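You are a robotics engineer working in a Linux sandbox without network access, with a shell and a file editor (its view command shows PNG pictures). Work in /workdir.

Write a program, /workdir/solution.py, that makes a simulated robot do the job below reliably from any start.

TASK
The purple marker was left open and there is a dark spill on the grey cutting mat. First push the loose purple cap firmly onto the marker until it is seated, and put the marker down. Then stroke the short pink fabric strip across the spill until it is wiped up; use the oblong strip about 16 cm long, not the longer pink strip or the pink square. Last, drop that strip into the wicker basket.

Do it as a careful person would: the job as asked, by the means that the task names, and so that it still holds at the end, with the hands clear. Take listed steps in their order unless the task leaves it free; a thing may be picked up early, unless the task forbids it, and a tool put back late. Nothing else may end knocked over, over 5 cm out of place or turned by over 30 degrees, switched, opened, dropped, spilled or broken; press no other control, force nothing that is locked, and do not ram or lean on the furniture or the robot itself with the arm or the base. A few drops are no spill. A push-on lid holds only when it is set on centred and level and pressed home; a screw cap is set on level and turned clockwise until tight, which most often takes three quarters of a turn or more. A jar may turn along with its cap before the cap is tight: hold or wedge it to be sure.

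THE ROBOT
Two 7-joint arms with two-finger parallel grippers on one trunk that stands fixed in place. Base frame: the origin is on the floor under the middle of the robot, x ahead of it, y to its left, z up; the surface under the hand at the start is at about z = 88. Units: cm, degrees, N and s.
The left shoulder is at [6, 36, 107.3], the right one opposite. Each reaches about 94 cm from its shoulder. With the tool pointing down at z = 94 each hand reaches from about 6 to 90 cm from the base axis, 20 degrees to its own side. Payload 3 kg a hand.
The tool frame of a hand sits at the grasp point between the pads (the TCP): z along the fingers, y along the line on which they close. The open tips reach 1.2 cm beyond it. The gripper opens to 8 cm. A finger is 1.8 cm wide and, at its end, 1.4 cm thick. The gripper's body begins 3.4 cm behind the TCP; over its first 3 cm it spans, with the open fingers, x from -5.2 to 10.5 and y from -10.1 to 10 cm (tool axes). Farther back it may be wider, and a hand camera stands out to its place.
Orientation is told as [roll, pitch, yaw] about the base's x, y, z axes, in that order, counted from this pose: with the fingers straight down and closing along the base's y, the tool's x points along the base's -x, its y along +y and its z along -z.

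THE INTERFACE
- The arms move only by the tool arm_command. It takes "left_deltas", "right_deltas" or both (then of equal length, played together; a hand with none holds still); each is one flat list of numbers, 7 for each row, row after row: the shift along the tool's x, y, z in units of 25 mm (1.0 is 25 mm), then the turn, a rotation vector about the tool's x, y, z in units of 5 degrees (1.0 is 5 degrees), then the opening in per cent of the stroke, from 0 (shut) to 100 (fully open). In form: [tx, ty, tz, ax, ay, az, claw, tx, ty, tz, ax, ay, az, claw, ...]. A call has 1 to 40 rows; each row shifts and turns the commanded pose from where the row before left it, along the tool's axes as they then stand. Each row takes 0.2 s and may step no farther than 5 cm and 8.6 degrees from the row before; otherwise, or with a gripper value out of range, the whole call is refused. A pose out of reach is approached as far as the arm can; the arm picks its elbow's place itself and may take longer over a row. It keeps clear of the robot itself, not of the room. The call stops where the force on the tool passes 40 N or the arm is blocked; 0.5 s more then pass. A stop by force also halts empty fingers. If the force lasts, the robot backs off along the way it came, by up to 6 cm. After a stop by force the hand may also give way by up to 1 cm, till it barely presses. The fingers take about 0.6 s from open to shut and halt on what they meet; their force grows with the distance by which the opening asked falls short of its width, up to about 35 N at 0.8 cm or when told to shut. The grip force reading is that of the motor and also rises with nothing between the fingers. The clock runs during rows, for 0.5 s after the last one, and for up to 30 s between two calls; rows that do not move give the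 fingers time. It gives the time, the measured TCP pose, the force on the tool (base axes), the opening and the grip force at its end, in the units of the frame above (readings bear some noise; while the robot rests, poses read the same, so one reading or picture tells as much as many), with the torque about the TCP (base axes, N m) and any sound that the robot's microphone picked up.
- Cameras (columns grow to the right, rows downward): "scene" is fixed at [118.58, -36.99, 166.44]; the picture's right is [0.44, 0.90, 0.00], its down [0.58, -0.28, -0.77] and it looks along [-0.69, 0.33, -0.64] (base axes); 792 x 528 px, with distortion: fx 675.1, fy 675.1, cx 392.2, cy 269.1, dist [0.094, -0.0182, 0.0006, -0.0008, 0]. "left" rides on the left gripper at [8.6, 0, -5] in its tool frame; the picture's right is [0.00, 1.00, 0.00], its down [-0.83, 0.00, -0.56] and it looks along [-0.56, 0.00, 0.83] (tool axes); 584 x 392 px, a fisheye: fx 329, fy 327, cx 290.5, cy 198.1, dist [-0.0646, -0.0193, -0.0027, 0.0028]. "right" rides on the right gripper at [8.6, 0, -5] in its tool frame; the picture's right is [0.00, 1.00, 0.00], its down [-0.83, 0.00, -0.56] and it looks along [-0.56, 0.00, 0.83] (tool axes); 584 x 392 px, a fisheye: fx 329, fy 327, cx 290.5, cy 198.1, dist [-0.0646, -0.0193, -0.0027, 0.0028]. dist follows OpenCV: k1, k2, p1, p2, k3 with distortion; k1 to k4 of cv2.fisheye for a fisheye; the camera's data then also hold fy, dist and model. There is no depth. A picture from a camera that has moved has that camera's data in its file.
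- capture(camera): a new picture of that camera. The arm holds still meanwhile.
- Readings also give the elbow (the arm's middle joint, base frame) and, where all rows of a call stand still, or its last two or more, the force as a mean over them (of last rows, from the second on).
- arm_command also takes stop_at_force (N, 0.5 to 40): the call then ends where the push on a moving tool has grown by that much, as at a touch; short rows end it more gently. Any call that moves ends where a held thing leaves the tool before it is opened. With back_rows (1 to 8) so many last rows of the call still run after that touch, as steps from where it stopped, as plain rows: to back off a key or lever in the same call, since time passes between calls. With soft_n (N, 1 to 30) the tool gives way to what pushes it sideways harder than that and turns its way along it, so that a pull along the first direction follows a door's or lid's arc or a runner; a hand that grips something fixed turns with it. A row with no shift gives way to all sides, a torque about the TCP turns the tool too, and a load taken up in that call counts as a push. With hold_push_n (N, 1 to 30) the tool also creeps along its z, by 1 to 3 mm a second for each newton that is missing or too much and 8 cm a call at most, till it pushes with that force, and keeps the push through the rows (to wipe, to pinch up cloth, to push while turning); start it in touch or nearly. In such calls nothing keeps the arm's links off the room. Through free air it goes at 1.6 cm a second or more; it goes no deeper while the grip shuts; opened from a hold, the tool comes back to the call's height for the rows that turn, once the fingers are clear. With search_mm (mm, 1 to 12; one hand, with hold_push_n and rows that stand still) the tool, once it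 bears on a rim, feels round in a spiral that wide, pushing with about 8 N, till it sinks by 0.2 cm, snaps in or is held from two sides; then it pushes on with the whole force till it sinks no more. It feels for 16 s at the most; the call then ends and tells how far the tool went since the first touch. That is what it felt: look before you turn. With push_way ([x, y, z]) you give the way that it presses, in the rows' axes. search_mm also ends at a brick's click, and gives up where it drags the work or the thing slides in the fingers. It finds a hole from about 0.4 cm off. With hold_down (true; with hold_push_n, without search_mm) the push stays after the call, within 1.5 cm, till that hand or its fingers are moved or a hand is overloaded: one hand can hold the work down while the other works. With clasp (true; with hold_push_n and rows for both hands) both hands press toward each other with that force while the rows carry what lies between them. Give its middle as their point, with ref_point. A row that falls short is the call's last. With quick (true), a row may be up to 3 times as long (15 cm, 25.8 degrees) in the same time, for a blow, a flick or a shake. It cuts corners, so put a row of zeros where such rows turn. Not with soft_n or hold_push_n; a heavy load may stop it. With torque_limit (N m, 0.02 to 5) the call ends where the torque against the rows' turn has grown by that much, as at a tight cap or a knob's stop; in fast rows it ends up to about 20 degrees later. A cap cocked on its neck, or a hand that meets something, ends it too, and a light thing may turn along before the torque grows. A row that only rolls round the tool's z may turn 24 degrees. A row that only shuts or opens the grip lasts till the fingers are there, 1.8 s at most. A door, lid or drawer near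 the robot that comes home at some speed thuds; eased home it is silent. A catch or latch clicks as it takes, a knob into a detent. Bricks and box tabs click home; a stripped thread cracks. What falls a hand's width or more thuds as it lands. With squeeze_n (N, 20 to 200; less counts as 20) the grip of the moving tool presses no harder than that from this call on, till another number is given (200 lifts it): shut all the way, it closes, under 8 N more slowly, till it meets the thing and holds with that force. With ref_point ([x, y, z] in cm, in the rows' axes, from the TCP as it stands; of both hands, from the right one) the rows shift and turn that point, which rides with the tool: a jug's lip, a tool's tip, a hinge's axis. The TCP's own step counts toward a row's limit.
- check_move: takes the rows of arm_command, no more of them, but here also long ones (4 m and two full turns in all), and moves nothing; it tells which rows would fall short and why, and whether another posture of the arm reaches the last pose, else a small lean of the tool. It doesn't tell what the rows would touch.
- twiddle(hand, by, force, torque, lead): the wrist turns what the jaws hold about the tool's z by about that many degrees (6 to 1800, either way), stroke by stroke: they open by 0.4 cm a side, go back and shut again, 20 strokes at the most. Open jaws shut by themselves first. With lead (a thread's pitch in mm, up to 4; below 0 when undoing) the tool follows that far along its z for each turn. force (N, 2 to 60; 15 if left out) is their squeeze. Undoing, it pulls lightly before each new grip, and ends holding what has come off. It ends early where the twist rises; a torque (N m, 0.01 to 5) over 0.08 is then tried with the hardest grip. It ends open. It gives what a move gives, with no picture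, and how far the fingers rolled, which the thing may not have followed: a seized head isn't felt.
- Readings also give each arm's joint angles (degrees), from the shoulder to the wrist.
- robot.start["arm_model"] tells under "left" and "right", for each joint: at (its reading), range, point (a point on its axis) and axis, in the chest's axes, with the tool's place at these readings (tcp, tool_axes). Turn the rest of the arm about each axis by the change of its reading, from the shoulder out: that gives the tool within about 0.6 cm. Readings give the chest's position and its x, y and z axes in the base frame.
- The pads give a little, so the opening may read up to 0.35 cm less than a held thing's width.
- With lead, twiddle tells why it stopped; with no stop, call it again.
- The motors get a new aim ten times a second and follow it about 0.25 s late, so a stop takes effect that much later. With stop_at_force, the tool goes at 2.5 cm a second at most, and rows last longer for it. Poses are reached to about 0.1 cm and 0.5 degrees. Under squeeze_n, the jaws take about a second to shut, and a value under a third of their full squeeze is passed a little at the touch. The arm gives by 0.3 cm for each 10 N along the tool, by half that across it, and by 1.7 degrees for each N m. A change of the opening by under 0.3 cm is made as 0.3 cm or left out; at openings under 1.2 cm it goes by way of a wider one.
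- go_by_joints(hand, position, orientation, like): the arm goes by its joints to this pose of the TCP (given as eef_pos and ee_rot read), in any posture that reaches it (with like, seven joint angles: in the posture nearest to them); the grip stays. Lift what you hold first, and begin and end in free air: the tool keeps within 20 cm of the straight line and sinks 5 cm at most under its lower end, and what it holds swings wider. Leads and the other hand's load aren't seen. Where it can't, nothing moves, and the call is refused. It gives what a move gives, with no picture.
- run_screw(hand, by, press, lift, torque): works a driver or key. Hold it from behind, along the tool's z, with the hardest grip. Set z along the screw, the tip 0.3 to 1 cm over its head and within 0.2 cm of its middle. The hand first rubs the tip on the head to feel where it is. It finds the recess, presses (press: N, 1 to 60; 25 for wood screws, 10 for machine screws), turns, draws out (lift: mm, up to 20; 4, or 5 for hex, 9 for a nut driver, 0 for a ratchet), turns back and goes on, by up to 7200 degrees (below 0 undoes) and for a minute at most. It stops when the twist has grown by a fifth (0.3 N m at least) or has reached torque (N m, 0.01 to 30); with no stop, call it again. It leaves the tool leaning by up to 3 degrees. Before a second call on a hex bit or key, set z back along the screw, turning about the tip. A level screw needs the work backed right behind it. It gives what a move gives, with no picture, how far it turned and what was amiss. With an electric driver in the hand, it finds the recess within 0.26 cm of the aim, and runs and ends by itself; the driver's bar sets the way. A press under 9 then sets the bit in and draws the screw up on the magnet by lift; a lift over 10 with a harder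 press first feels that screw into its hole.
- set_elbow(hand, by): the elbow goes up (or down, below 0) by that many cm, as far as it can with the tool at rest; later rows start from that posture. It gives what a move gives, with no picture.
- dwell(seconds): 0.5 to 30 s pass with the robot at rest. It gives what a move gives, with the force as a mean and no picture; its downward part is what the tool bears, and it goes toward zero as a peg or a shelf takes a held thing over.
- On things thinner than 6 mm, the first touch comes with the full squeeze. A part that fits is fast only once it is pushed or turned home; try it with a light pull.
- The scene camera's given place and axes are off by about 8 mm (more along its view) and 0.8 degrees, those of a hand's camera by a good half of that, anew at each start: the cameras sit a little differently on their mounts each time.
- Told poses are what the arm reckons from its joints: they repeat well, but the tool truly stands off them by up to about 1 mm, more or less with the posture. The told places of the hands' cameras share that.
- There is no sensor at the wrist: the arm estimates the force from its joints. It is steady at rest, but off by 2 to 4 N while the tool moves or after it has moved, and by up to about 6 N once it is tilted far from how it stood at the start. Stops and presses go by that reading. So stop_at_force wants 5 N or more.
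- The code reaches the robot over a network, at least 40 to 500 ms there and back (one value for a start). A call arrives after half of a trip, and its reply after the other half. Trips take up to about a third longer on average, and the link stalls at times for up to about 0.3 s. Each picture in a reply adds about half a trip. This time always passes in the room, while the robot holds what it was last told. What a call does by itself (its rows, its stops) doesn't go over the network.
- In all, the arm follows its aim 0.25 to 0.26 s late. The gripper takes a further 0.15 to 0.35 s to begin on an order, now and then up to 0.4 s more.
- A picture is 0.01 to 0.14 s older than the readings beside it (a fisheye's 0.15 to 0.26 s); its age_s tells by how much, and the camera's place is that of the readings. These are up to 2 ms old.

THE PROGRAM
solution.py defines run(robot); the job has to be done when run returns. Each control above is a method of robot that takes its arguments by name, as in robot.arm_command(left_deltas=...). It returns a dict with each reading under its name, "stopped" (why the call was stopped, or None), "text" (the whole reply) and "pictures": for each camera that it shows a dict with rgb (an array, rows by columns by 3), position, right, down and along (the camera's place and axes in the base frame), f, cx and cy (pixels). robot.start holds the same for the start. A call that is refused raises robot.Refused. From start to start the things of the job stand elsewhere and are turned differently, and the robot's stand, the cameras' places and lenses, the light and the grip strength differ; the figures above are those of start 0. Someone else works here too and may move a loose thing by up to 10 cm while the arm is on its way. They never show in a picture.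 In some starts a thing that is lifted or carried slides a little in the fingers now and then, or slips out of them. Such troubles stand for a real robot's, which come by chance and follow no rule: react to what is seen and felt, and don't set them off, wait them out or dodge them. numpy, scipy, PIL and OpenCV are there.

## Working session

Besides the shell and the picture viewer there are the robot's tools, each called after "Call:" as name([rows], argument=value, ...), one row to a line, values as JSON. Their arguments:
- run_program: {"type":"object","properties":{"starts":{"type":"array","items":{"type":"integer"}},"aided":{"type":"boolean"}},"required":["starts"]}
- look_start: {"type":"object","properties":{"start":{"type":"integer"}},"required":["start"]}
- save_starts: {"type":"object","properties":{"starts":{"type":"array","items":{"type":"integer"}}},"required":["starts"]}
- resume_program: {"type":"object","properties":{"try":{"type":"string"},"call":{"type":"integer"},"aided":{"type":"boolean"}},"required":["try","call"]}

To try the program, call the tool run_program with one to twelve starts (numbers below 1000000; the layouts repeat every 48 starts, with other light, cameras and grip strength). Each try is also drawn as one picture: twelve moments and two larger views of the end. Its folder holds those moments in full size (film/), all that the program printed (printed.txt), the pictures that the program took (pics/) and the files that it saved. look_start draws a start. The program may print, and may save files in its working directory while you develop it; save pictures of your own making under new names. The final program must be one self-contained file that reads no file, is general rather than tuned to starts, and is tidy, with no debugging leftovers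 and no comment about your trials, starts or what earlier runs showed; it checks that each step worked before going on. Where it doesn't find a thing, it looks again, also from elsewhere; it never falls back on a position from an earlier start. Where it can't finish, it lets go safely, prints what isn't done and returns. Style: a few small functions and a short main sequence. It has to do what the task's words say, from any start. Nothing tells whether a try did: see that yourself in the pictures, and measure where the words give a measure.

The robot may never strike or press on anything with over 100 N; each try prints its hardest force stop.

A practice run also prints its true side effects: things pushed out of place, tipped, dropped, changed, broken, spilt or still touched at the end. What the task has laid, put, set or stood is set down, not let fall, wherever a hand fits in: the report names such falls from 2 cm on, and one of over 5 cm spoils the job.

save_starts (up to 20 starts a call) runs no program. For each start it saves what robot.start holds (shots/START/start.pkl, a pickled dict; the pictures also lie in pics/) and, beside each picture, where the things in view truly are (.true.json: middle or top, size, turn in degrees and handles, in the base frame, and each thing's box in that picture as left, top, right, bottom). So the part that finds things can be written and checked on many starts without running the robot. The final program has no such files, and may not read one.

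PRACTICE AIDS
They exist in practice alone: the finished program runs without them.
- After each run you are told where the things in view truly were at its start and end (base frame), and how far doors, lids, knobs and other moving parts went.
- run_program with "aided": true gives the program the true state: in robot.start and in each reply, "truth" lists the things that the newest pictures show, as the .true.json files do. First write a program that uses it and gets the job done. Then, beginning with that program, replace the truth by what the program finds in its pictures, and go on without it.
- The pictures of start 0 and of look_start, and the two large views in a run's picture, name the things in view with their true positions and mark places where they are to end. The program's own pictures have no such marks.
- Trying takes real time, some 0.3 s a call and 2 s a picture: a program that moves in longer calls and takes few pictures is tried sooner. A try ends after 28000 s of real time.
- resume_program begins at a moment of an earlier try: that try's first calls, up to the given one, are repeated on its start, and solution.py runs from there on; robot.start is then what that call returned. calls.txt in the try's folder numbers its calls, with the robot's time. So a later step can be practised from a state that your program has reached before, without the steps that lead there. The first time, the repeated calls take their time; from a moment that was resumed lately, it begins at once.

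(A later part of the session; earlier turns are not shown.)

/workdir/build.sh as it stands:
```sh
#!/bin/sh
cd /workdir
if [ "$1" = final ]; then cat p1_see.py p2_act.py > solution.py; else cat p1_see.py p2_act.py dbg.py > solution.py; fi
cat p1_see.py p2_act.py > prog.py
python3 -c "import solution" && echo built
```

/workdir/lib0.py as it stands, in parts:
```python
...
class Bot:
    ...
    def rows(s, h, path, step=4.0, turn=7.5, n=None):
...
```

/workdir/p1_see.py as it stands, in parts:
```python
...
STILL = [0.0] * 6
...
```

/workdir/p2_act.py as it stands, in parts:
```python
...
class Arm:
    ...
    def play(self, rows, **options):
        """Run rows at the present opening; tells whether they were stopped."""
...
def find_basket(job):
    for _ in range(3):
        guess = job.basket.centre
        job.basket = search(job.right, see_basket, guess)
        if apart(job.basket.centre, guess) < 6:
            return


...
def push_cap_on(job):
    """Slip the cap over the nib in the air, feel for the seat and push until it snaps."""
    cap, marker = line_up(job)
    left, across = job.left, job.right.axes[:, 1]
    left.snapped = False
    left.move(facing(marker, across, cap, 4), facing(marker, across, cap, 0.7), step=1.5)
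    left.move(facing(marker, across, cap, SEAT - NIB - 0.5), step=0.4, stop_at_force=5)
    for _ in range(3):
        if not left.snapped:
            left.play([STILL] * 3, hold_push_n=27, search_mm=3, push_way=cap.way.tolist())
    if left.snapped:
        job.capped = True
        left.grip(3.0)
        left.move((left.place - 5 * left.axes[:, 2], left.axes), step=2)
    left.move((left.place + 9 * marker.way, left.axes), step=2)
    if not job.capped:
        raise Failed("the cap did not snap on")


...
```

```bash
cd /workdir && python3 - <<'EOF'
s=open('p2_act.py').read()
s=s.replace('''    for _ in range(3):
        if not left.snapped:
            left.play([STILL] * 3, hold_push_n=27,''','''    for force in (15, 21, 27, 27):
        if not left.snapped:
            left.play([STILL] * 3, hold_push_n=force,''')
s=s.replace("feel for the seat and push until it snaps.","feel for the seat and push ever harder until it snaps.")
open('p2_act.py','w').write(s)
EOF
./build.sh
```

```text
built
```

Call:
run_program(starts=[18,19,24,26,30,31,33,34], aided=true)

```text
start 18: the program ran to its end; ended at 179 s after 82 calls; force stops 0; side effects: none; picture: runs/022_start18/film.png
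truly, at the start (base frame, cm): purple fabric marker middle [42.1, 6.0, 88.5], turned -84.0 degrees; short pink fabric strip middle [78.8, 12.6, 88.3], its own corners [[75.5, 20.5, 88.3], [75.8, 4.5, 88.3], [82.1, 4.6, 88.3], [81.9, 20.7, 88.3]], 100% lying open; wicker basket middle [53.6, -25.0, 93.5], turned 92.0 degrees; thread tension dial middle [76.9, -33.2, 112.3], turned to 90.0 degrees (shut 0.0, open 180.0); thread take-up lever middle [78.4, -36.8, 114.1], slid to 0.0 (shut -0.1, open 4.0); start and stop key middle [77.4, -32.6, 105.5], slid to -0.0 (shut 0.0, open 0.3); backstitch key middle [77.7, -34.9, 105.5], slid to -0.0 (shut 0.0, open 0.3); needle bar middle [81.7, -33.8, 102.9], slid to 0.0 (shut 0.0, open 3.0); bobbin cover middle [75.2, -34.4, 95.5], slid to 0.0 (shut 0.0, open 3.4); red dotted scrap middle [52.4, -20.0, 88.9], its own corners [[52.6, -24.3, 88.9], [56.4, -18.4, 88.9], [52.2, -15.6, 88.9], [48.4, -21.5, 88.8]], 100% lying open; sewing speed slider middle [78.6, -49.5, 112.6], slid to 0.0 (shut 0.0, open 4.4); green dotted scrap middle [53.7, -30.0, 88.9], its own corners [[57.6, -32.0, 88.9], [54.4, -25.8, 88.9], [49.9, -28.0, 88.8], [53.1, -34.2, 88.9]], 100% lying open; presser bar middle [83.4, -33.6, 102.3], slid to 0.8 (shut 0.0, open 0.8); pink flower square middle [60.0, -30.4, 88.0], its own corners [[54.5, -24.6, 88.0], [54.2, -35.9, 88.0], [65.6, -36.3, 88.0], [65.8, -24.9, 88.0]], 100% lying open; blue star square middle [59.1, -16.5, 88.0], its own corners [[52.5, -11.9, 88.0], [54.6, -23.0, 88.0], [65.8, -21.0, 88.0], [63.7, -9.8, 88.0]], 100% lying open; bobbin middle [77.2, -34.2, 94.7], turned -84.0 degrees
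truly, at the end (base frame, cm): purple fabric marker middle [39.8, 5.7, 88.6], turned -84.0 degrees; short pink fabric strip middle [54.1, -26.6, 89.9], its own corners [[50.8, -23.3, 89.1], [49.6, -28.5, 89.0], [52.2, -26.1, 88.9], [53.9, -24.0, 88.9]], 38% lying open; wicker basket middle [53.6, -25.0, 93.5], turned 92.0 degrees; start and stop key middle [77.4, -32.6, 105.5], slid to -0.0 (shut 0.0, open 0.3); backstitch key middle [77.7, -34.9, 105.5], slid to -0.0 (shut 0.0, open 0.3); green dotted scrap middle [53.7, -30.0, 88.9], its own corners [[57.6, -32.0, 88.9], [54.4, -25.8, 88.9], [49.9, -28.0, 88.8], [53.1, -34.2, 88.9]], 100% lying open; red dotted scrap middle [52.4, -20.0, 88.9], its own corners [[52.6, -24.3, 88.9], [56.4, -18.4, 88.9], [52.3, -15.6, 88.9], [48.4, -21.5, 88.8]], 100% lying open; pink flower square middle [60.0, -30.4, 88.0], its own corners [[54.5, -24.6, 88.0], [54.2, -35.9, 88.0], [65.6, -36.3, 88.0], [65.8, -24.9, 88.0]], 100% lying open; blue star square middle [59.1, -16.5, 88.0], its own corners [[52.5, -11.9, 88.0], [54.6, -23.0, 88.0], [65.8, -21.0, 88.0], [63.7, -9.8, 88.0]], 100% lying open; bobbin cover middle [75.2, -34.4, 95.5], slid to 0.0 (shut 0.0, open 3.4); bobbin middle [77.2, -34.2, 94.7], turned -84.0 degrees; bobbin middle [72.1, -20.6, 88.6], turned -84.0 degrees; presser foot middle [82.9, -33.6, 97.3], slid to -0.0 (shut 0.0, open 0.4); bobbin middle [76.4, -21.4, 88.6], turned -84.0 degrees; clear quilting ruler middle [66.3, 62.9, 88.5], turned -84.0 degrees; blue and cream quilt unit middle [69.7, 56.5, 88.3], its own corners [[55.7, 60.7, 88.3], [56.9, 49.8, 88.3], [83.3, 52.5, 88.3], [82.2, 63.3, 88.3]], 100% lying open
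truly, parts that move: thread tension dial turns from 0 (shut) to 180 (open) degrees: 90 at the start, 90 to 90 on the way, 90 at the end; thread take-up lever slides from -1 (shut) to 40 (open) mm: 0 at the start, 0 to 0 on the way, 0 at the end; start and stop key slides from 0 (shut) to 3 (open) mm: -0 at the start, -0 to -0 on the way, -0 at the end; backstitch key slides from 0 (shut) to 3 (open) mm: -0 at the start, -0 to -0 on the way, -0 at the end; needle bar slides from 0 (shut) to 30 (open) mm: 0 at the start, 0 to 0 on the way, 0 at the end; bobbin cover slides from 0 (shut) to 34 (open) mm: 0 at the start, 0 to 0 on the way, 0 at the end; sewing speed slider slides from 0 (shut) to 44 (open) mm: 0 at the start, 0 to 0 on the way, 0 at the end; presser bar slides from 0 (shut) to 8 (open) mm: 8 at the start, 8 to 8 on the way, 8 at the end
[82 t178] Done.

start 19: the program ran to its end; ended at 202 s after 122 calls; force stops 0; side effects: marker/cap tipped; pink strip short was laid on the spill, not wiped over it; picture: runs/022_start19/film.png
truly, at the start (base frame, cm): purple fabric marker middle [39.4, 9.7, 88.5], turned -86.0 degrees; short pink fabric strip middle [76.2, 15.0, 88.3], its own corners [[73.2, 23.0, 88.3], [72.9, 7.0, 88.3], [79.2, 7.0, 88.3], [79.5, 23.1, 88.3]], 100% lying open; wicker basket middle [41.2, -37.4, 93.5], turned -109.0 degrees; start and stop key middle [73.3, -30.0, 105.5], slid to -0.0 (shut 0.0, open 0.3); backstitch key middle [73.5, -32.4, 105.5], slid to -0.0 (shut 0.0, open 0.3); purple marker cap middle [34.3, 19.4, 89.8], turned -86.0 degrees; needle bar middle [77.6, -31.4, 102.9], slid to 0.0 (shut 0.0, open 3.0); blue star square middle [55.6, -13.3, 88.0], its own corners [[49.1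, -8.5, 88.0], [50.8, -19.7, 88.0], [62.1, -18.1, 88.0], [60.3, -6.9, 88.0]], 100% lying open; presser bar middle [79.3, -31.2, 102.3], slid to 0.8 (shut 0.0, open 0.8); bobbin cover middle [71.0, -31.8, 95.5], slid to 0.0 (shut 0.0, open 3.4); sewing speed slider middle [73.9, -47.0, 112.6], slid to 0.0 (shut 0.0, open 4.4); pink flower square middle [56.0, -27.3, 88.0], its own corners [[50.6, -21.2, 88.0], [50.0, -32.6, 88.0], [61.3, -33.4, 88.0], [62.0, -22.0, 88.0]], 100% lying open; bobbin middle [68.4, -17.9, 88.6], turned -86.0 degrees; bobbin middle [73.0, -31.6, 94.7], turned -86.0 degrees; presser foot middle [78.7, -31.3, 97.3], slid to -0.0 (shut 0.0, open 0.4)
truly, at the end (base frame, cm): purple fabric marker middle [39.2, 9.7, 88.5], turned -83.0 degrees; short pink fabric strip middle [76.5, 15.0, 88.3], its own corners [[73.4, 22.9, 88.3], [73.2, 7.0, 88.3], [79.5, 6.9, 88.3], [79.8, 23.0, 88.3]], 100% lying open; wicker basket middle [41.2, -37.4, 93.5], turned -109.0 degrees; purple marker cap middle [30.2, 36.0, 88.6], turned 4.0 degrees; sewing speed slider middle [73.9, -47.0, 112.6], slid to 0.0 (shut 0.0, open 4.4); red dotted scrap middle [40.5, -42.5, 88.8], its own corners [[41.9, -38.4, 88.8], [36.3, -42.6, 88.8], [39.2, -46.6, 88.8], [44.8, -42.4, 88.9]], 100% lying open; thread take-up lever middle [74.2, -34.3, 114.1], slid to 0.0 (shut -0.1, open 4.0); stitch length dial middle [72.8, -59.1, 103.0], turned to 60.0 degrees (shut 0.0, open 180.0); thread tension dial middle [72.8, -30.7, 112.3], turned to 90.0 degrees (shut 0.0, open 180.0); green dotted scrap middle [42.9, -32.7, 88.9], its own corners [[40.0, -29.4, 88.8], [40.8, -36.4, 88.8], [45.8, -35.9, 88.9], [45.0, -29.0, 88.9]], 100% lying open; backstitch key middle [73.5, -32.4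, 105.5], slid to -0.0 (shut 0.0, open 0.3); thread spool middle [82.3, -50.6, 119.8], turned -86.0 degrees; start and stop key middle [73.3, -30.0, 105.5], slid to -0.0 (shut 0.0, open 0.3); feed dog switch middle [70.2, -42.4, 92.8], slid to 0.0 (shut 0.0, open 2.0); sewing machine middle [79.7, -44.7, 105.7], turned -86.0 degrees; sewing machine power switch middle [71.4, -60.3, 92.8], turned to -10.0 degrees (shut -10.0, open 10.0)
truly, parts that move: start and stop key slides from 0 (shut) to 3 (open) mm: -0 at the start, -0 to -0 on the way, -0 at the end; backstitch key slides from 0 (shut) to 3 (open) mm: -0 at the start, -0 to -0 on the way, -0 at the end; needle bar slides from 0 (shut) to 30 (open) mm: 0 at the start, 0 to 0 on the way, 0 at the end; presser bar slides from 0 (shut) to 8 (open) mm: 8 at the start, 8 to 8 on the way, 8 at the end; bobbin cover slides from 0 (shut) to 34 (open) mm: 0 at the start, 0 to 0 on the way, 0 at the end; sewing speed slider slides from 0 (shut) to 44 (open) mm: 0 at the start, 0 to 0 on the way, 0 at the end; presser foot slides from 0 (shut) to 4 (open) mm: -0 at the start, -0 to -0 on the way, -0 at the end; stitch length dial turns from 0 (shut) to 180 (open) degrees: 60 at the start, 60 to 60 on the way, 60 at the end
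[29 t40] Trying to cap the marker and put it down: a held thing slipped out of the fingers.
[31 t47] Trying to cap the marker and put it down: a held thing slipped out of the fingers.
[44 t69] Trying to cap the marker and put it down: a held thing slipped out of the fingers.
[58 t94] Trying to cap the marker and put it down: it is not between the fingers.
[68 t110] Trying to cap the marker and put it down: it is not between the fingers.
[78 t126] Trying to cap the marker and put it down: it is not between the fingers.
[88 t143] Trying to cap the marker and put it down: it is not between the fingers.
[102 t170] Trying to cap the marker and put it down: it is not between the fingers.
[112 t186] Trying to cap the marker and put it down: it is not between the fingers.
[122 t202] Trying to cap the marker and put it down: it is not between the fingers.
[122 t202] Not done: cap the marker and put it down; wipe up the spill; drop the strip into the basket

start 24: the program ran to its end; ended at 379 s after 106 calls; force stops 0; side effects: none; picture: runs/022_start24/film.png
truly, at the start (base frame, cm): purple fabric marker middle [39.9, 9.9, 88.5], turned -86.0 degrees; short pink fabric strip middle [76.7, 15.6, 88.3], its own corners [[73.6, 23.6, 88.3], [73.5, 7.6, 88.3], [79.8, 7.6, 88.3], [80.0, 23.7, 88.3]], 100% lying open; wicker basket middle [41.4, -35.3, 93.5], turned 52.0 degrees; thread tension dial middle [73.7, -30.1, 112.3], turned to 90.0 degrees (shut 0.0, open 180.0); thread take-up lever middle [75.1, -33.7, 114.1], slid to 0.0 (shut -0.1, open 4.0); start and stop key middle [74.3, -29.5, 105.5], slid to -0.0 (shut 0.0, open 0.3); backstitch key middle [74.4, -31.8, 105.5], slid to -0.0 (shut 0.0, open 0.3); needle bar middle [78.5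, -30.8, 102.9], slid to 0.0 (shut 0.0, open 3.0); sewing speed slider middle [75.0, -46.5, 112.6], slid to 0.0 (shut 0.0, open 4.4); presser bar middle [80.2, -30.6, 102.3], slid to 0.8 (shut 0.0, open 0.8); purple marker cap middle [34.8, 19.6, 89.8], turned -86.0 degrees; bobbin cover middle [72.0, -31.2, 95.5], slid to 0.0 (shut 0.0, open 3.4); bobbin middle [73.9, -31.1, 94.7], turned -86.0 degrees; blue star square middle [56.4, -12.9, 88.0], its own corners [[49.8, -8.1, 88.0], [51.6, -19.4, 88.0], [62.9, -17.7, 88.0], [61.1, -6.4, 88.0]], 100% lying open; presser foot middle [79.7, -30.6, 97.3], slid to -0.0 (shut 0.0, open 0.4); pink flower square middle [56.9, -26.9, 88.0], its own corners [[51.5, -20.9, 88.0], [51.0, -32.3, 88.0], [62.3, -32.9, 88.0], [62.9, -21.5, 88.0]], 100% lying open
truly, at the end (base frame, cm): purple fabric marker middle [35.7, 9.5, 88.6], turned -86.0 degrees; short pink fabric strip middle [40.9, -35.4, 89.3], its own corners [[36.3, -34.6, 89.0], [37.2, -33.7, 88.9], [37.0, -38.5, 88.9], [41.5, -30.9, 88.9]], 49% lying open; wicker basket middle [41.4, -35.3, 93.5], turned 52.0 degrees; red dotted scrap middle [43.8, -30.5, 88.9], its own corners [[41.0, -33.9, 88.8], [47.8, -32.1, 88.9], [46.6, -27.2, 88.9], [39.8, -29.0, 88.9]], 100% lying open; green dotted scrap middle [38.1, -39.2, 88.8], its own corners [[39.7, -43.3, 88.8], [41.4, -36.5, 88.9], [36.6, -35.2, 88.8], [34.9, -42.0, 88.8]], 100% lying open; thread tension dial middle [73.7, -30.1, 112.3], turned to 90.0 degrees (shut 0.0, open 180.0); thread take-up lever middle [75.1, -33.7, 114.1], slid to 0.0 (shut -0.1, open 4.0); sewing speed slider middle [75.0, -46.5, 112.6], slid to 0.0 (shut 0.0, open 4.4); backstitch key middle [74.4, -31.8, 105.5], slid to -0.0 (shut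 0.0, open 0.3); start and stop key middle [74.3, -29.5, 105.5], slid to -0.0 (shut 0.0, open 0.3); pink flower square middle [56.9, -26.9, 88.0], its own corners [[51.5, -20.9, 88.0], [51.0, -32.3, 88.0], [62.3, -32.9, 88.0], [62.9, -21.5, 88.0]], 100% lying open; bobbin cover middle [72.0, -31.2, 95.5], slid to 0.0 (shut 0.0, open 3.4); needle bar middle [78.5, -30.8, 102.9], slid to 0.0 (shut 0.0, open 3.0); feed dog switch middle [71.2, -41.8, 92.8], slid to 0.0 (shut 0.0, open 2.0); blue and cream quilt unit middle [68.8, 59.8, 88.3], its own corners [[54.8, 64.3, 88.3], [55.8, 53.4, 88.3], [82.3, 55.4, 88.3], [81.4, 66.3, 88.3]], 100% lying open; clear quilting ruler middle [65.5, 66.2, 88.5], turned -86.0 degrees
truly, parts that move: thread tension dial turns from 0 (shut) to 180 (open) degrees: 90 at the start, 90 to 90 on the way, 90 at the end; thread take-up lever slides from -1 (shut) to 40 (open) mm: 0 at the start, 0 to 0 on the way, 0 at the end; start and stop key slides from 0 (shut) to 3 (open) mm: -0 at the start, -0 to -0 on the way, -0 at the end; backstitch key slides from 0 (shut) to 3 (open) mm: -0 at the start, -0 to -0 on the way, -0 at the end; needle bar slides from 0 (shut) to 30 (open) mm: 0 at the start, 0 to 0 on the way, 0 at the end; sewing speed slider slides from 0 (shut) to 44 (open) mm: 0 at the start, 0 to 0 on the way, 0 at the end; presser bar slides from 0 (shut) to 8 (open) mm: 8 at the start, 8 to 8 on the way, 8 at the end; bobbin cover slides from 0 (shut) to 34 (open) mm: 0 at the start, 0 to 0 on the way, 0 at the end
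[37 t119] Trying to cap the marker and put it down: the cap did not snap on.
[48 t197] Trying to cap the marker and put it down: the cap did not snap on.
[106 t379] Done.

start 26: the program ran to its end; ended at 216 s after 84 calls; force stops 0; side effects: none; picture: runs/022_start26/film.png
truly, at the start (base frame, cm): purple fabric marker middle [41.8, 14.4, 88.5], turned -94.0 degrees; short pink fabric strip middle [79.0, 14.6, 88.3], its own corners [[77.1, 23.0, 88.3], [74.7, 7.2, 88.3], [80.9, 6.3, 88.3], [83.4, 22.1, 88.3]], 100% lying open; wicker basket middle [40.5, -21.1, 93.5], turned 96.0 degrees; thread tension dial middle [69.3, -30.2, 112.3], turned to 90.0 degrees (shut 0.0, open 180.0); purple marker cap middle [38.1, 24.7, 89.8], turned -94.0 degrees; start and stop key middle [70.0, -29.6, 105.5], slid to -0.0 (shut 0.0, open 0.3); backstitch key middle [69.8, -32.0, 105.5], slid to -0.0 (shut 0.0, open 0.3); blue star square middle [54.7, -10.6, 88.0], its own corners [[48.9, -4.9, 88.0], [49.1, -16.3, 88.0], [60.5, -16.3, 88.0], [60.3, -4.9, 88.0]], 100% lying open; red dotted scrap middle [38.9, -16.1, 88.8], its own corners [[39.4, -20.5, 88.8], [42.7, -14.3, 88.9], [38.4, -11.8, 88.8], [35.0, -18.0, 88.8]], 100% lying open; needle bar middle [74.0, -31.6, 102.9], slid to 0.0 (shut 0.0, open 3.0)
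truly, at the end (base frame, cm): purple fabric marker middle [39.5, 14.4, 88.6], turned -94.0 degrees; short pink fabric strip middle [37.6, -20.7, 89.4], its own corners [[33.3, -17.7, 88.8], [34.6, -19.9, 88.8], [35.6, -22.6, 88.8], [39.2, -16.0, 89.3]], 47% lying open; wicker basket middle [40.5, -21.1, 93.5], turned 96.0 degrees; green dotted scrap middle [41.0, -26.1, 88.9], its own corners [[45.0, -27.8, 88.9], [41.3, -21.8, 89.0], [37.0, -24.3, 88.8], [40.7, -30.3, 88.8]], 100% lying open; red dotted scrap middle [38.9, -15.9, 88.8], its own corners [[39.4, -20.2, 88.8], [42.8, -14.1, 88.9], [38.5, -11.5, 88.8], [35.1, -17.6, 88.8]], 100% lying open; start and stop key middle [70.0, -29.6, 105.5], slid to -0.0 (shut 0.0, open 0.3); backstitch key middle [69.8, -32.0, 105.5], slid to -0.0 (shut 0.0, open 0.3); pink flower square middle [53.2, -24.5, 88.0], its own corners [[48.7, -17.8, 88.0], [46.5, -29.0, 88.0], [57.7, -31.3, 88.0], [59.9, -20.1, 88.0]], 100% lying open; blue star square middle [54.7, -10.6, 88.0], its own corners [[48.9, -4.9, 88.0], [49.1, -16.3, 88.0], [60.5, -16.3, 88.0], [60.3, -4.9, 88.0]], 100% lying open; bobbin cover middle [67.4, -31.0, 95.5], slid to 0.0 (shut 0.0, open 3.4); needle bar middle [74.0, -31.6, 102.9], slid to 0.0 (shut 0.0, open 3.0); bobbin middle [69.4, -31.2, 94.7], turned -94.0 degrees; bobbin middle [66.7, -16.9, 88.6], turned -94.0 degrees; presser foot middle [75.2, -31.6, 97.3], slid to -0.0 (shut 0.0, open 0.4); feed dogs middle [74.5, -31.5, 95.5], slid to 0.0 (shut 0.0, open 0.3); bobbin middle [70.8, -18.4, 88.6], turned -94.0 degrees
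truly, parts that move: thread tension dial turns from 0 (shut) to 180 (open) degrees: 90 at the start, 90 to 90 on the way, 90 at the end; start and stop key slides from 0 (shut) to 3 (open) mm: -0 at the start, -0 to -0 on the way, -0 at the end; backstitch key slides from 0 (shut) to 3 (open) mm: -0 at the start, -0 to -0 on the way, -0 at the end; needle bar slides from 0 (shut) to 30 (open) mm: 0 at the start, 0 to 0 on the way, 0 at the end; sewing speed slider slides from 0 (shut) to 44 (open) mm: 0 at the start, 0 to 0 on the way, 0 at the end; stitch length dial turns from 0 (shut) to 180 (open) degrees: 60 at the start, 60 to 60 on the way, 60 at the end; bobbin winder shaft turns from 0 (shut) to 360 (open) degrees: 0 at the start, 0 to 0 on the way, 0 at the end; bobbin winder lever slides from 0 (shut) to 12 (open) mm: 0 at the start, 0 to 0 on the way, 0 at the end
[84 t216] Done.

start 30: the program ran to its end; ended at 198 s after 95 calls; force stops 0; side effects: none; picture: runs/022_start30/film.png
truly, at the start (base frame, cm): purple fabric marker middle [41.6, 12.4, 88.5], turned -86.0 degrees; short pink fabric strip middle [78.4, 18.3, 88.3], its own corners [[75.2, 26.2, 88.3], [75.2, 10.2, 88.3], [81.5, 10.3, 88.3], [81.6, 26.3, 88.3]], 100% lying open; wicker basket middle [53.5, -37.4, 93.5], turned -3.0 degrees; thread tension dial middle [75.6, -27.5, 112.3], turned to 90.0 degrees (shut 0.0, open 180.0); thread take-up lever middle [77.1, -31.1, 114.1], slid to 0.0 (shut -0.1, open 4.0); start and stop key middle [76.2, -26.8, 105.5], slid to -0.0 (shut 0.0, open 0.3); backstitch key middle [76.4, -29.2, 105.5], slid to -0.0 (shut 0.0, open 0.3); needle bar middle [80.4, -28.2, 102.9], slid to 0.0 (shut 0.0, open 3.0);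 presser bar middle [82.1, -27.9, 102.3], slid to 0.8 (shut 0.0, open 0.8); bobbin cover middle [73.9, -28.6, 95.5], slid to 0.0 (shut 0.0, open 3.4); blue star square middle [58.2, -10.4, 88.0], its own corners [[51.6, -5.7, 88.0], [53.5, -16.9, 88.0], [64.7, -15.1, 88.0], [62.8, -3.9, 88.0]], 100% lying open; sewing speed slider middle [77.0, -43.8, 112.6], slid to 0.0 (shut 0.0, open 4.4); bobbin middle [75.8, -28.5, 94.7], turned -85.0 degrees; bobbin middle [71.0, -14.8, 88.6], turned -85.0 degrees; pink flower square middle [58.8, -24.4, 88.0], its own corners [[53.4, -18.4, 88.0], [52.9, -29.8, 88.0], [64.2, -30.4, 88.0], [64.7, -19.0, 88.0]], 100% lying open; presser foot middle [81.6, -28.0, 97.3], slid to -0.0 (shut 0.0, open 0.4)
truly, at the end (base frame, cm): purple fabric marker middle [39.4, 12.1, 88.6], turned -86.0 degrees; short pink fabric strip middle [52.6, -38.3, 89.5], its own corners [[50.4, -34.5, 88.9], [48.5, -35.9, 89.3], [51.7, -39.5, 88.8], [56.6, -34.9, 88.9]], 50% lying open; wicker basket middle [53.5, -37.4, 93.5], turned -3.0 degrees; thread take-up lever middle [77.1, -31.1, 114.1], slid to 0.0 (shut -0.1, open 4.0); thread tension dial middle [75.6, -27.5, 112.3], turned to 90.0 degrees (shut 0.0, open 180.0); sewing speed slider middle [77.0, -43.8, 112.6], slid to 0.0 (shut 0.0, open 4.4); backstitch key middle [76.4, -29.2, 105.5], slid to -0.0 (shut 0.0, open 0.3); start and stop key middle [76.2, -26.8, 105.5], slid to -0.0 (shut 0.0, open 0.3); red dotted scrap middle [58.4, -37.3, 88.9], its own corners [[54.1, -36.5, 88.9], [59.0, -41.5, 88.8], [62.7, -38.2, 88.8], [57.8, -33.1, 88.9]], 100% lying open; green dotted scrap middle [48.5, -37.0, 88.8], its own corners [[46.1, -40.6, 88.8], [52.7, -38.1, 88.8], [51.0, -33.4, 88.9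], [44.4, -35.9, 88.8]], 100% lying open; thread spool middle [85.4, -47.2, 119.8], turned -85.0 degrees; needle bar middle [80.4, -28.2, 102.9], slid to 0.0 (shut 0.0, open 3.0); bobbin cover middle [73.9, -28.6, 95.5], slid to 0.0 (shut 0.0, open 3.4); bobbin winder shaft middle [82.6, -55.0, 117.4], turned to 0.0 degrees (shut 0.0, open 360.0); feed dog switch middle [73.2, -39.2, 92.8], slid to 0.0 (shut 0.0, open 2.0); stitch length dial middle [76.1, -55.9, 103.0], turned to 60.0 degrees (shut 0.0, open 180.0)
truly, parts that move: thread tension dial turns from 0 (shut) to 180 (open) degrees: 90 at the start, 90 to 90 on the way, 90 at the end; thread take-up lever slides from -1 (shut) to 40 (open) mm: 0 at the start, 0 to 0 on the way, 0 at the end; start and stop key slides from 0 (shut) to 3 (open) mm: -0 at the start, -0 to -0 on the way, -0 at the end; backstitch key slides from 0 (shut) to 3 (open) mm: -0 at the start, -0 to -0 on the way, -0 at the end; needle bar slides from 0 (shut) to 30 (open) mm: 0 at the start, 0 to 0 on the way, 0 at the end; presser bar slides from 0 (shut) to 8 (open) mm: 8 at the start, 8 to 8 on the way, 8 at the end; bobbin cover slides from 0 (shut) to 34 (open) mm: 0 at the start, 0 to 0 on the way, 0 at the end; sewing speed slider slides from 0 (shut) to 44 (open) mm: 0 at the start, 0 to 0 on the way, 0 at the end
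[38 t73] Trying to cap the marker and put it down: a held thing slipped out of the fingers.
[95 t198] Done.

start 31: the program ran to its end; ended at 279 s after 93 calls; force stops 0; side effects: none; picture: runs/022_start31/film.png
truly, at the start (base frame, cm): purple fabric marker middle [44.7, 6.1, 88.5], turned -93.0 degrees; short pink fabric strip middle [81.9, 7.3, 88.3], its own corners [[79.8, 15.6, 88.3], [77.7, -0.3, 88.3], [84.0, -1.0, 88.3], [86.1, 14.9, 88.3]], 100% lying open; wicker basket middle [50.3, -46.2, 93.5], turned 16.0 degrees; thread tension dial middle [73.3, -37.7, 112.3], turned to 90.0 degrees (shut 0.0, open 180.0); thread take-up lever middle [74.3, -41.5, 114.1], slid to 0.0 (shut -0.1, open 4.0); start and stop key middle [73.9, -37.2, 105.5], slid to -0.0 (shut 0.0, open 0.3); backstitch key middle [73.8, -39.6, 105.5], slid to -0.0 (shut 0.0, open 0.3); purple marker cap middle [40.7, 16.3, 89.8], turned -93.0 degrees; pink flower square middle [57.1, -32.5, 88.0], its own corners [[52.4, -25.9, 88.0], [50.5, -37.1, 88.0], [61.7, -39.1, 88.0], [63.6, -27.9, 88.0]], 100% lying open; blue star square middle [58.2, -18.6, 88.0], its own corners [[52.3, -13.0, 88.0], [52.7, -24.4, 88.0], [64.1, -24.1, 88.0], [63.6, -12.7, 88.0]], 100% lying open; needle bar middle [78.0, -39.0, 102.9], slid to 0.0 (shut 0.0, open 3.0); sewing speed slider middle [72.6, -54.1, 112.6], slid to 0.0 (shut 0.0, open 4.4); bobbin cover middle [71.4, -38.6, 95.5], slid to 0.0 (shut 0.0, open 3.4); red dotted scrap middle [54.9, -43.8, 88.9], its own corners [[50.7, -45.0, 88.9], [57.3, -47.3, 88.8], [59.0, -42.6, 88.9], [52.4, -40.3, 88.9]], 100% lying open; presser bar middle [79.7, -39.0, 102.3], slid to 0.8 (shut 0.0, open 0.8); bobbin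 middle [73.4, -38.7, 94.7], turned -93.0 degrees
truly, at the end (base frame, cm): purple fabric marker middle [42.5, 5.9, 88.6], turned -93.0 degrees; short pink fabric strip middle [49.6, -45.6, 89.5], its own corners [[44.3, -43.7, 90.5], [51.0, -49.5, 88.8], [47.4, -50.5, 88.8], [49.0, -40.7, 88.9]], 45% lying open; wicker basket middle [50.3, -46.2, 93.5], turned 16.0 degrees; backstitch key middle [73.8, -39.6, 105.5], slid to -0.0 (shut 0.0, open 0.3); start and stop key middle [73.9, -37.2, 105.5], slid to -0.0 (shut 0.0, open 0.3); red dotted scrap middle [55.1, -43.7, 88.9], its own corners [[50.9, -44.7, 88.9], [57.4, -47.3, 88.8], [59.4, -42.7, 88.9], [52.9, -40.1, 88.9]], 100% lying open; green dotted scrap middle [45.4, -47.5, 88.8], its own corners [[44.4, -51.7, 88.8], [49.7, -47.1, 88.8], [46.5, -43.3, 88.9], [41.2, -47.9, 88.8]], 100% lying open; bobbin cover middle [71.4, -38.6, 95.5], slid to 0.0 (shut 0.0, open 3.4); sewing machine middle [78.6, -52.5, 105.7], turned -93.0 degrees; bobbin middle [73.4, -38.7, 94.7], turned -93.0 degrees; pink flower square middle [57.1, -32.5, 88.0], its own corners [[52.4, -25.9, 88.0], [50.5, -37.1, 88.0], [61.7, -39.1, 88.0], [63.6, -27.9, 88.0]], 100% lying open; presser foot middle [79.2, -39.0, 97.3], slid to -0.0 (shut 0.0, open 0.4); sewing machine power switch middle [68.6, -67.0, 92.8], turned to -10.0 degrees (shut -10.0, open 10.0); bobbin middle [70.4, -24.6, 88.6], turned -93.0 degrees; blue star square middle [58.2, -18.6, 88.0], its own corners [[52.3, -13.0, 88.0], [52.7, -24.4, 88.0], [64.1, -24.1, 88.0], [63.6, -12.7, 88.0]], 100% lying open
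truly, parts that move: thread tension dial turns from 0 (shut) to 180 (open) degrees: 90 at the start, 90 to 90 on the way, 90 at the end; thread take-up lever slides from -1 (shut) to 40 (open) mm: 0 at the start, 0 to 0 on the way, 0 at the end; start and stop key slides from 0 (shut) to 3 (open) mm: -0 at the start, -0 to -0 on the way, -0 at the end; backstitch key slides from 0 (shut) to 3 (open) mm: -0 at the start, -0 to -0 on the way, -0 at the end; needle bar slides from 0 (shut) to 30 (open) mm: 0 at the start, 0 to 0 on the way, 0 at the end; sewing speed slider slides from 0 (shut) to 44 (open) mm: 0 at the start, 0 to 0 on the way, 0 at the end; bobbin cover slides from 0 (shut) to 34 (open) mm: 0 at the start, 0 to 0 on the way, 0 at the end; presser bar slides from 0 (shut) to 8 (open) mm: 8 at the start, 8 to 8 on the way, 8 at the end
[37 t116] Trying to cap the marker and put it down: the cap did not snap on.
[93 t278] Done.

start 33: the program ran to its end; ended at 164 s after 81 calls; force stops 0; side effects: none; picture: runs/022_start33/film.png
truly, at the start (base frame, cm): purple fabric marker middle [40.4, 15.1, 88.5], turned -86.0 degrees; short pink fabric strip middle [77.2, 20.9, 88.3], its own corners [[74.0, 28.8, 88.3], [74.0, 12.8, 88.3], [80.3, 12.9, 88.3], [80.4, 28.9, 88.3]], 100% lying open; wicker basket middle [46.8, -29.1, 93.5], turned 20.0 degrees; thread tension dial middle [74.2, -24.9, 112.3], turned to 90.0 degrees (shut 0.0, open 180.0); thread take-up lever middle [75.7, -28.5, 114.1], slid to 0.0 (shut -0.1, open 4.0); start and stop key middle [74.8, -24.2, 105.5], slid to -0.0 (shut 0.0, open 0.3); backstitch key middle [75.0, -26.6, 105.5], slid to -0.0 (shut 0.0, open 0.3); purple marker cap middle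 [35.2, 24.8, 89.8], turned -86.0 degrees; blue star square middle [56.9, -7.7, 88.0], its own corners [[50.3, -2.9, 88.0], [52.1, -14.2, 88.0], [63.4, -12.4, 88.0], [61.5, -1.2, 88.0]], 100% lying open; red dotted scrap middle [51.2, -26.4, 88.9], its own corners [[47.2, -27.9, 88.9], [53.9, -29.7, 88.9], [55.3, -24.9, 88.9], [48.5, -23.1, 88.9]], 100% lying open; pink flower square middle [57.4, -21.7, 88.0], its own corners [[52.0, -15.7, 88.0], [51.5, -27.1, 88.0], [62.8, -27.7, 88.0], [63.4, -16.3, 88.0]], 100% lying open; needle bar middle [79.0, -25.6, 102.9], slid to 0.0 (shut 0.0, open 3.0)
truly, at the end (base frame, cm): purple fabric marker middle [38.1, 14.6, 88.6], turned -86.0 degrees; short pink fabric strip middle [46.5, -28.4, 89.5], its own corners [[43.4, -25.7, 88.8], [43.1, -28.2, 90.1], [43.6, -27.8, 88.9], [49.5, -24.0, 88.9]], 45% lying open; wicker basket middle [46.8, -29.1, 93.5], turned 20.0 degrees; backstitch key middle [75.0, -26.6, 105.5], slid to -0.0 (shut 0.0, open 0.3); start and stop key middle [74.8, -24.2, 105.5], slid to -0.0 (shut 0.0, open 0.3); red dotted scrap middle [51.3, -26.3, 88.9], its own corners [[47.2, -27.7, 88.9], [53.9, -29.7, 88.9], [55.4, -24.9, 88.9], [48.7, -22.9, 88.9]], 100% lying open; green dotted scrap middle [42.1, -30.8, 88.8], its own corners [[41.3, -35.1, 88.8], [46.3, -30.1, 88.9], [42.8, -26.5, 88.8], [37.8, -31.5, 88.8]], 100% lying open; pink flower square middle [57.4, -21.7, 88.0], its own corners [[52.0, -15.7, 88.0], [51.5, -27.1, 88.0], [62.8, -27.7, 88.0], [63.4, -16.3, 88.0]], 100% lying open; bobbin cover middle [72.5, -26.0, 95.5], slid to 0.0 (shut 0.0, open 3.4); bobbin middle [74.5, -25.8, 94.7], turned -86.0 degrees; feed dog switch middle [71.8, -36.6, 92.8], slid to 0.0 (shut 0.0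, open 2.0); blue star square middle [56.9, -7.7, 88.0], its own corners [[50.3, -2.9, 88.0], [52.1, -14.2, 88.0], [63.4, -12.4, 88.0], [61.5, -1.2, 88.0]], 100% lying open; presser foot middle [80.2, -25.4, 97.3], slid to -0.0 (shut 0.0, open 0.4); sewing machine middle [81.3, -38.9, 105.7], turned -86.0 degrees; bobbin middle [69.7, -12.2, 88.6], turned -86.0 degrees; blue and cream quilt unit middle [69.1, 65.0, 88.3], its own corners [[55.1, 69.5, 88.3], [56.1, 58.6, 88.3], [82.6, 60.7, 88.3], [81.7, 71.5, 88.3]], 100% lying open
truly, parts that move: thread tension dial turns from 0 (shut) to 180 (open) degrees: 90 at the start, 90 to 90 on the way, 90 at the end; thread take-up lever slides from -1 (shut) to 40 (open) mm: 0 at the start, 0 to 0 on the way, 0 at the end; start and stop key slides from 0 (shut) to 3 (open) mm: -0 at the start, -0 to -0 on the way, -0 at the end; backstitch key slides from 0 (shut) to 3 (open) mm: -0 at the start, -0 to -0 on the way, -0 at the end; needle bar slides from 0 (shut) to 30 (open) mm: 0 at the start, 0 to 0 on the way, 0 at the end; sewing speed slider slides from 0 (shut) to 44 (open) mm: 0 at the start, 0 to 0 on the way, 0 at the end; stitch length dial turns from 0 (shut) to 180 (open) degrees: 60 at the start, 60 to 60 on the way, 60 at the end; bobbin winder shaft turns from 0 (shut) to 360 (open) degrees: 0 at the start, 0 to 0 on the way, 0 at the end
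[81 t164] Done.

start 34: the program ran to its end; ended at 181 s after 82 calls; force stops 0; side effects: none; picture: runs/022_start34/film.png
truly, at the start (base frame, cm): purple fabric marker middle [40.7, 8.5, 88.5], turned -95.0 degrees; short pink fabric strip middle [77.9, 8.4, 88.3], its own corners [[76.1, 16.7, 88.3], [73.5, 0.9, 88.3], [79.7, 0.0, 88.3], [82.4, 15.8, 88.3]], 100% lying open; wicker basket middle [32.8, -21.2, 93.5], turned 77.0 degrees; thread tension dial middle [67.7, -36.3, 112.3], turned to 90.0 degrees (shut 0.0, open 180.0); thread take-up lever middle [68.6, -40.1, 114.1], slid to 0.0 (shut -0.1, open 4.0); start and stop key middle [68.4, -35.8, 105.5], slid to -0.0 (shut 0.0, open 0.3); backstitch key middle [68.2, -38.2, 105.5], slid to -0.0 (shut 0.0, open 0.3); blue star square middle [53.3, -16.6, 88.0], its own corners [[47.6, -10.9, 88.0], [47.6, -22.3, 88.0], [59.0, -22.3, 88.0], [59.0, -10.9, 88.0]], 100% lying open; needle bar middle [72.4, -37.8, 102.9], slid to 0.0 (shut 0.0, open 3.0); bobbin cover middle [65.8, -37.2, 95.5], slid to 0.0 (shut 0.0, open 3.4); presser bar middle [74.1, -37.8, 102.3], slid to 0.8 (shut 0.0, open 0.8); pink flower square middle [51.6, -30.5, 88.0], its own corners [[47.2, -23.7, 88.0], [44.9, -34.9, 88.0], [56.0, -37.3, 88.0], [58.3, -26.2, 88.0]], 100% lying open; red dotted scrap middle [32.9, -16.0, 88.8], its own corners [[32.0, -20.3, 88.8], [37.2, -15.6, 88.8], [33.9, -11.8, 88.8], [28.7, -16.5, 88.8]], 100% lying open; bobbin middle [65.3, -23.1, 88.6], turned -95.0 degrees; bobbin middle [67.8, -37.3, 94.7], turned -95.0 degrees; sewing speed slider middle [66.4, -52.7, 112.6], slid to 0.0 (shut 0.0, open 4.4)
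truly, at the end (base frame, cm): purple fabric marker middle [38.4, 8.6, 88.6], turned -94.0 degrees; short pink fabric strip middle [33.6, -21.3, 89.2], its own corners [[28.4, -17.9, 89.4], [34.1, -27.7, 88.9], [36.7, -25.0, 88.8], [33.7, -14.6, 88.9]], 67% lying open; wicker basket middle [32.8, -21.2, 93.5], turned 77.0 degrees; green dotted scrap middle [31.6, -26.1, 88.8], its own corners [[34.8, -29.0, 88.8], [33.3, -22.2, 88.8], [28.4, -23.1, 88.8], [29.9, -30.0, 88.8]], 100% lying open; red dotted scrap middle [32.9, -16.0, 88.8], its own corners [[32.0, -20.3, 88.8], [37.2, -15.5, 88.8], [33.8, -11.8, 88.8], [28.7, -16.5, 88.8]], 100% lying open; thread tension dial middle [67.7, -36.3, 112.3], turned to 90.0 degrees (shut 0.0, open 180.0); blue star square middle [53.3, -16.6, 88.0], its own corners [[47.6, -10.9, 88.0], [47.6, -22.3, 88.0], [59.0, -22.3, 88.0], [59.0, -10.9, 88.0]], 100% lying open; pink flower square middle [51.6, -30.5, 88.0], its own corners [[47.2, -23.7, 88.0], [44.9, -34.9, 88.0], [56.0, -37.3, 88.0], [58.3, -26.2, 88.0]], 100% lying open; bobbin cover middle [65.8, -37.2, 95.5], slid to 0.0 (shut 0.0, open 3.4)
truly, parts that move: thread tension dial turns from 0 (shut) to 180 (open) degrees: 90 at the start, 90 to 90 on the way, 90 at the end; thread take-up lever slides from -1 (shut) to 40 (open) mm: 0 at the start, 0 to 0 on the way, 0 at the end; start and stop key slides from 0 (shut) to 3 (open) mm: -0 at the start, -0 to -0 on the way, -0 at the end; backstitch key slides from 0 (shut) to 3 (open) mm: -0 at the start, -0 to -0 on the way, -0 at the end; needle bar slides from 0 (shut) to 30 (open) mm: 0 at the start, 0 to 0 on the way, 0 at the end; bobbin cover slides from 0 (shut) to 34 (open) mm: 0 at the start, 0 to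 0 on the way, 0 at the end; presser bar slides from 0 (shut) to 8 (open) mm: 8 at the start, 8 to 8 on the way, 8 at the end; sewing speed slider slides from 0 (shut) to 44 (open) mm: 0 at the start, 0 to 0 on the way, 0 at the end
[82 t180] Done.
```

```bash
cd /workdir && cat > sm.sh <<'EOF'
#!/bin/sh
grep -H -e "search_mm" -e "push_cap_on rows.*stop_at" runs/$1*/log.txt | sed -e 's/runs.[0-9]*_start//' -e 's/.log.txt:/ /' -e 's/L close_marker>push_cap_on rows [0-9]* //' -e 's/ q \[[^]]*\]//' -e "s/'hold_push_n': //" -e "s/, 'search_mm': / s/" -e 's/\] \[[^]]*\] F/] F/' -e 's/the left tool went since the first touch//' -e 's/stopped in row 3 (left hand)://' -e 's/; the commanded.*//' -e 's/it sank and bears.*/SANK/' -e 's/stopped in row.*changed.*/TOUCH/' -e 's/ gap [0-9. ]* gf/ gf/' | cut -c1-230
EOF
chmod +x sm.sh; ./sm.sh 022
```

```text
18 32 t51.1 {'stop_at_force': 5} [54.27,16.49,105.11] F [-0.9,0.4,-2.2] gf 28.2 TOUCH
18 33 t60.0 {15 s3} [53.98,15.39,104.39] F [-0.5,1.6,-1.8] gf 28.7 : [-0.26, -0.9, -0.6];  SANK
18 34 t64.4 {21 s3} [53.78,14.72,103.81] F [-0.9,1.0,-2.2] gf 27.8 : [-0.15, -0.53, -0.45]; heard: snap;  SANK
24 32 t48.8 {'stop_at_force': 5} [54.02,15.91,104.93] F [-1.7,3.6,-0.1] gf 22.1 TOUCH
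24 33 t66.4 {15 s3} [53.96,15.63,104.73] F [2.0,9.6,2.5] gf 22.4 : [0.0, -0.15, -0.13]
24 34 t83.3 {21 s3} [53.93,15.56,104.69] F [1.2,7.9,1.9] gf 21.7 : [-0.03, -0.06, -0.03]
24 35 t100.1 {27 s3} [53.93,15.42,104.77] F [-0.2,10.0,1.0] gf 22.0 : [0.0, -0.12, 0.06]
24 36 t117.0 {27 s3} [53.91,15.35,104.73] F [1.9,9.8,2.8] gf 21.7 : [-0.02, -0.09, -0.05]
24 43 t126.8 {'stop_at_force': 5} [54.13,16.35,105.16] F [-1.6,1.3,-1.4] gf 22.0 TOUCH
24 44 t144.6 {15 s3} [53.85,15.33,104.54] F [2.7,9.9,2.8] gf 21.9 : [-0.07, -0.1, -0.16]
24 45 t161.5 {21 s3} [53.83,15.34,104.4] F [2.0,8.3,3.6] gf 21.7 : [-0.02, -0.01, -0.14]
24 46 t178.6 {27 s3} [53.93,15.25,104.38] F [-1.5,10.2,4.2] gf 22.0 : [0.09, -0.08, -0.04]
24 47 t195.5 {27 s3} [54.03,15.16,104.36] F [-2.5,9.4,3.4] gf 21.9 : [0.11, -0.07, -0.02]
24 54 t205.2 {'stop_at_force': 5} [54.14,16.21,104.87] F [-1.4,2.5,-1.4] gf 21.5 TOUCH
24 55 t223.1 {15 s3} [53.9,15.16,104.35] F [-0.1,10.2,1.8] gf 22.1 : [0.1, -0.18, -0.1]
24 56 t240.0 {21 s3} [54.0,15.12,104.32] F [-1.6,10.9,1.0] gf 21.7 : [0.07, -0.03, -0.05]
24 57 t257.1 {27 s3} [54.0,15.1,104.2] F [-1.7,9.1,2.8] gf 22.4 : [-0.01, -0.01, -0.1]
24 58 t271.1 {27 s3} [53.26,13.17,103.15] F [-1.2,4.1,-0.1] gf 22.5 : [-0.72, -1.95, -1.05]; heard: snap;  SANK
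26 32 t51.4 {'stop_at_force': 5} [54.48,16.59,105.36] F [-0.9,-0.2,-0.8] gf 31.3 TOUCH
26 33 t59.8 {15 s3} [54.03,15.54,104.67] F [1.2,2.1,1.6] gf 31.1 : [-0.39, -0.88, -0.59];  SANK
26 34 t77.1 {21 s3} [53.87,15.32,104.62] F [4.9,6.3,2.3] gf 31.1 : [-0.1, -0.11, 0.05]
26 35 t94.1 {27 s3} [53.95,15.26,104.55] F [4.6,5.4,2.0] gf 31.5 : [0.06, -0.07, -0.08]
26 36 t103.3 {27 s3} [53.89,14.59,103.88] F [1.0,0.2,2.1] gf 31.0 : [-0.05, -0.68, -0.66]; heard: snap;  SANK
30 32 t53.2 {'stop_at_force': 5} [54.51,16.57,105.48] F [4.1,2.2,2.6] gf 23.9 TOUCH
30 33 t61.8 {15 s3} [54.11,15.43,104.68] F [4.7,3.8,2.6] gf 24.0 : [-0.33, -0.99, -0.77]; heard: snap;  SANK
31 32 t54.6 {'stop_at_force': 5} [54.51,16.53,105.45] F [-2.1,3.1,3.2] gf 33.6 TOUCH
31 33 t62.8 {15 s3} [54.15,15.51,104.71] F [-1.2,3.5,4.4] gf 34.5 : [-0.34, -0.84, -0.64];  SANK
31 34 t80.2 {21 s3} [54.09,15.24,104.67] F [1.5,10.7,3.9] gf 33.8 : [-0.03, -0.16, 0.05]
31 35 t97.3 {27 s3} [54.12,15.23,104.68] F [0.5,9.9,4.2] gf 33.5 : [0.0, -0.01, 0.04]
31 36 t114.3 {27 s3} [54.14,15.19,104.7] F [2.2,11.0,4.0] gf 34.1 : [0.03, -0.04, 0.01]
31 43 t125.7 {'stop_at_force': 5} [54.44,16.55,105.27] F [-0.7,2.7,3.6] gf 34.4 TOUCH
31 44 t144.1 {15 s3} [54.14,15.59,104.67] F [0.1,8.5,7.1] gf 34.1 : [-0.03, -0.08, -0.22]
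31 45 t157.5 {21 s3} [53.89,15.27,104.26] F [-1.7,2.8,4.2] gf 34.5 : [-0.21, -0.34, -0.4]; heard: snap;  SANK
33 32 t46.1 {'stop_at_force': 5} [54.46,16.63,105.37] F [1.5,-1.8,-1.9] gf 42.7 TOUCH
33 33 t54.7 {15 s3} [54.07,15.54,104.57] F [1.2,-0.9,-0.2] gf 42.8 : [-0.35, -0.93, -0.73]; heard: snap;  SANK
34 32 t50.6 {'stop_at_force': 5} [54.53,16.42,105.31] F [5.0,1.8,4.7] gf 39.0 TOUCH
34 33 t59.3 {15 s3} [54.18,15.36,104.58] F [4.2,3.2,5.3] gf 39.1 : [-0.3, -0.93, -0.66];  SANK
34 34 t63.3 {21 s3} [54.1,14.66,104.05] F [4.3,1.4,4.6] gf 39.6 : [-0.05, -0.57, -0.44]; heard: snap;  SANK
```

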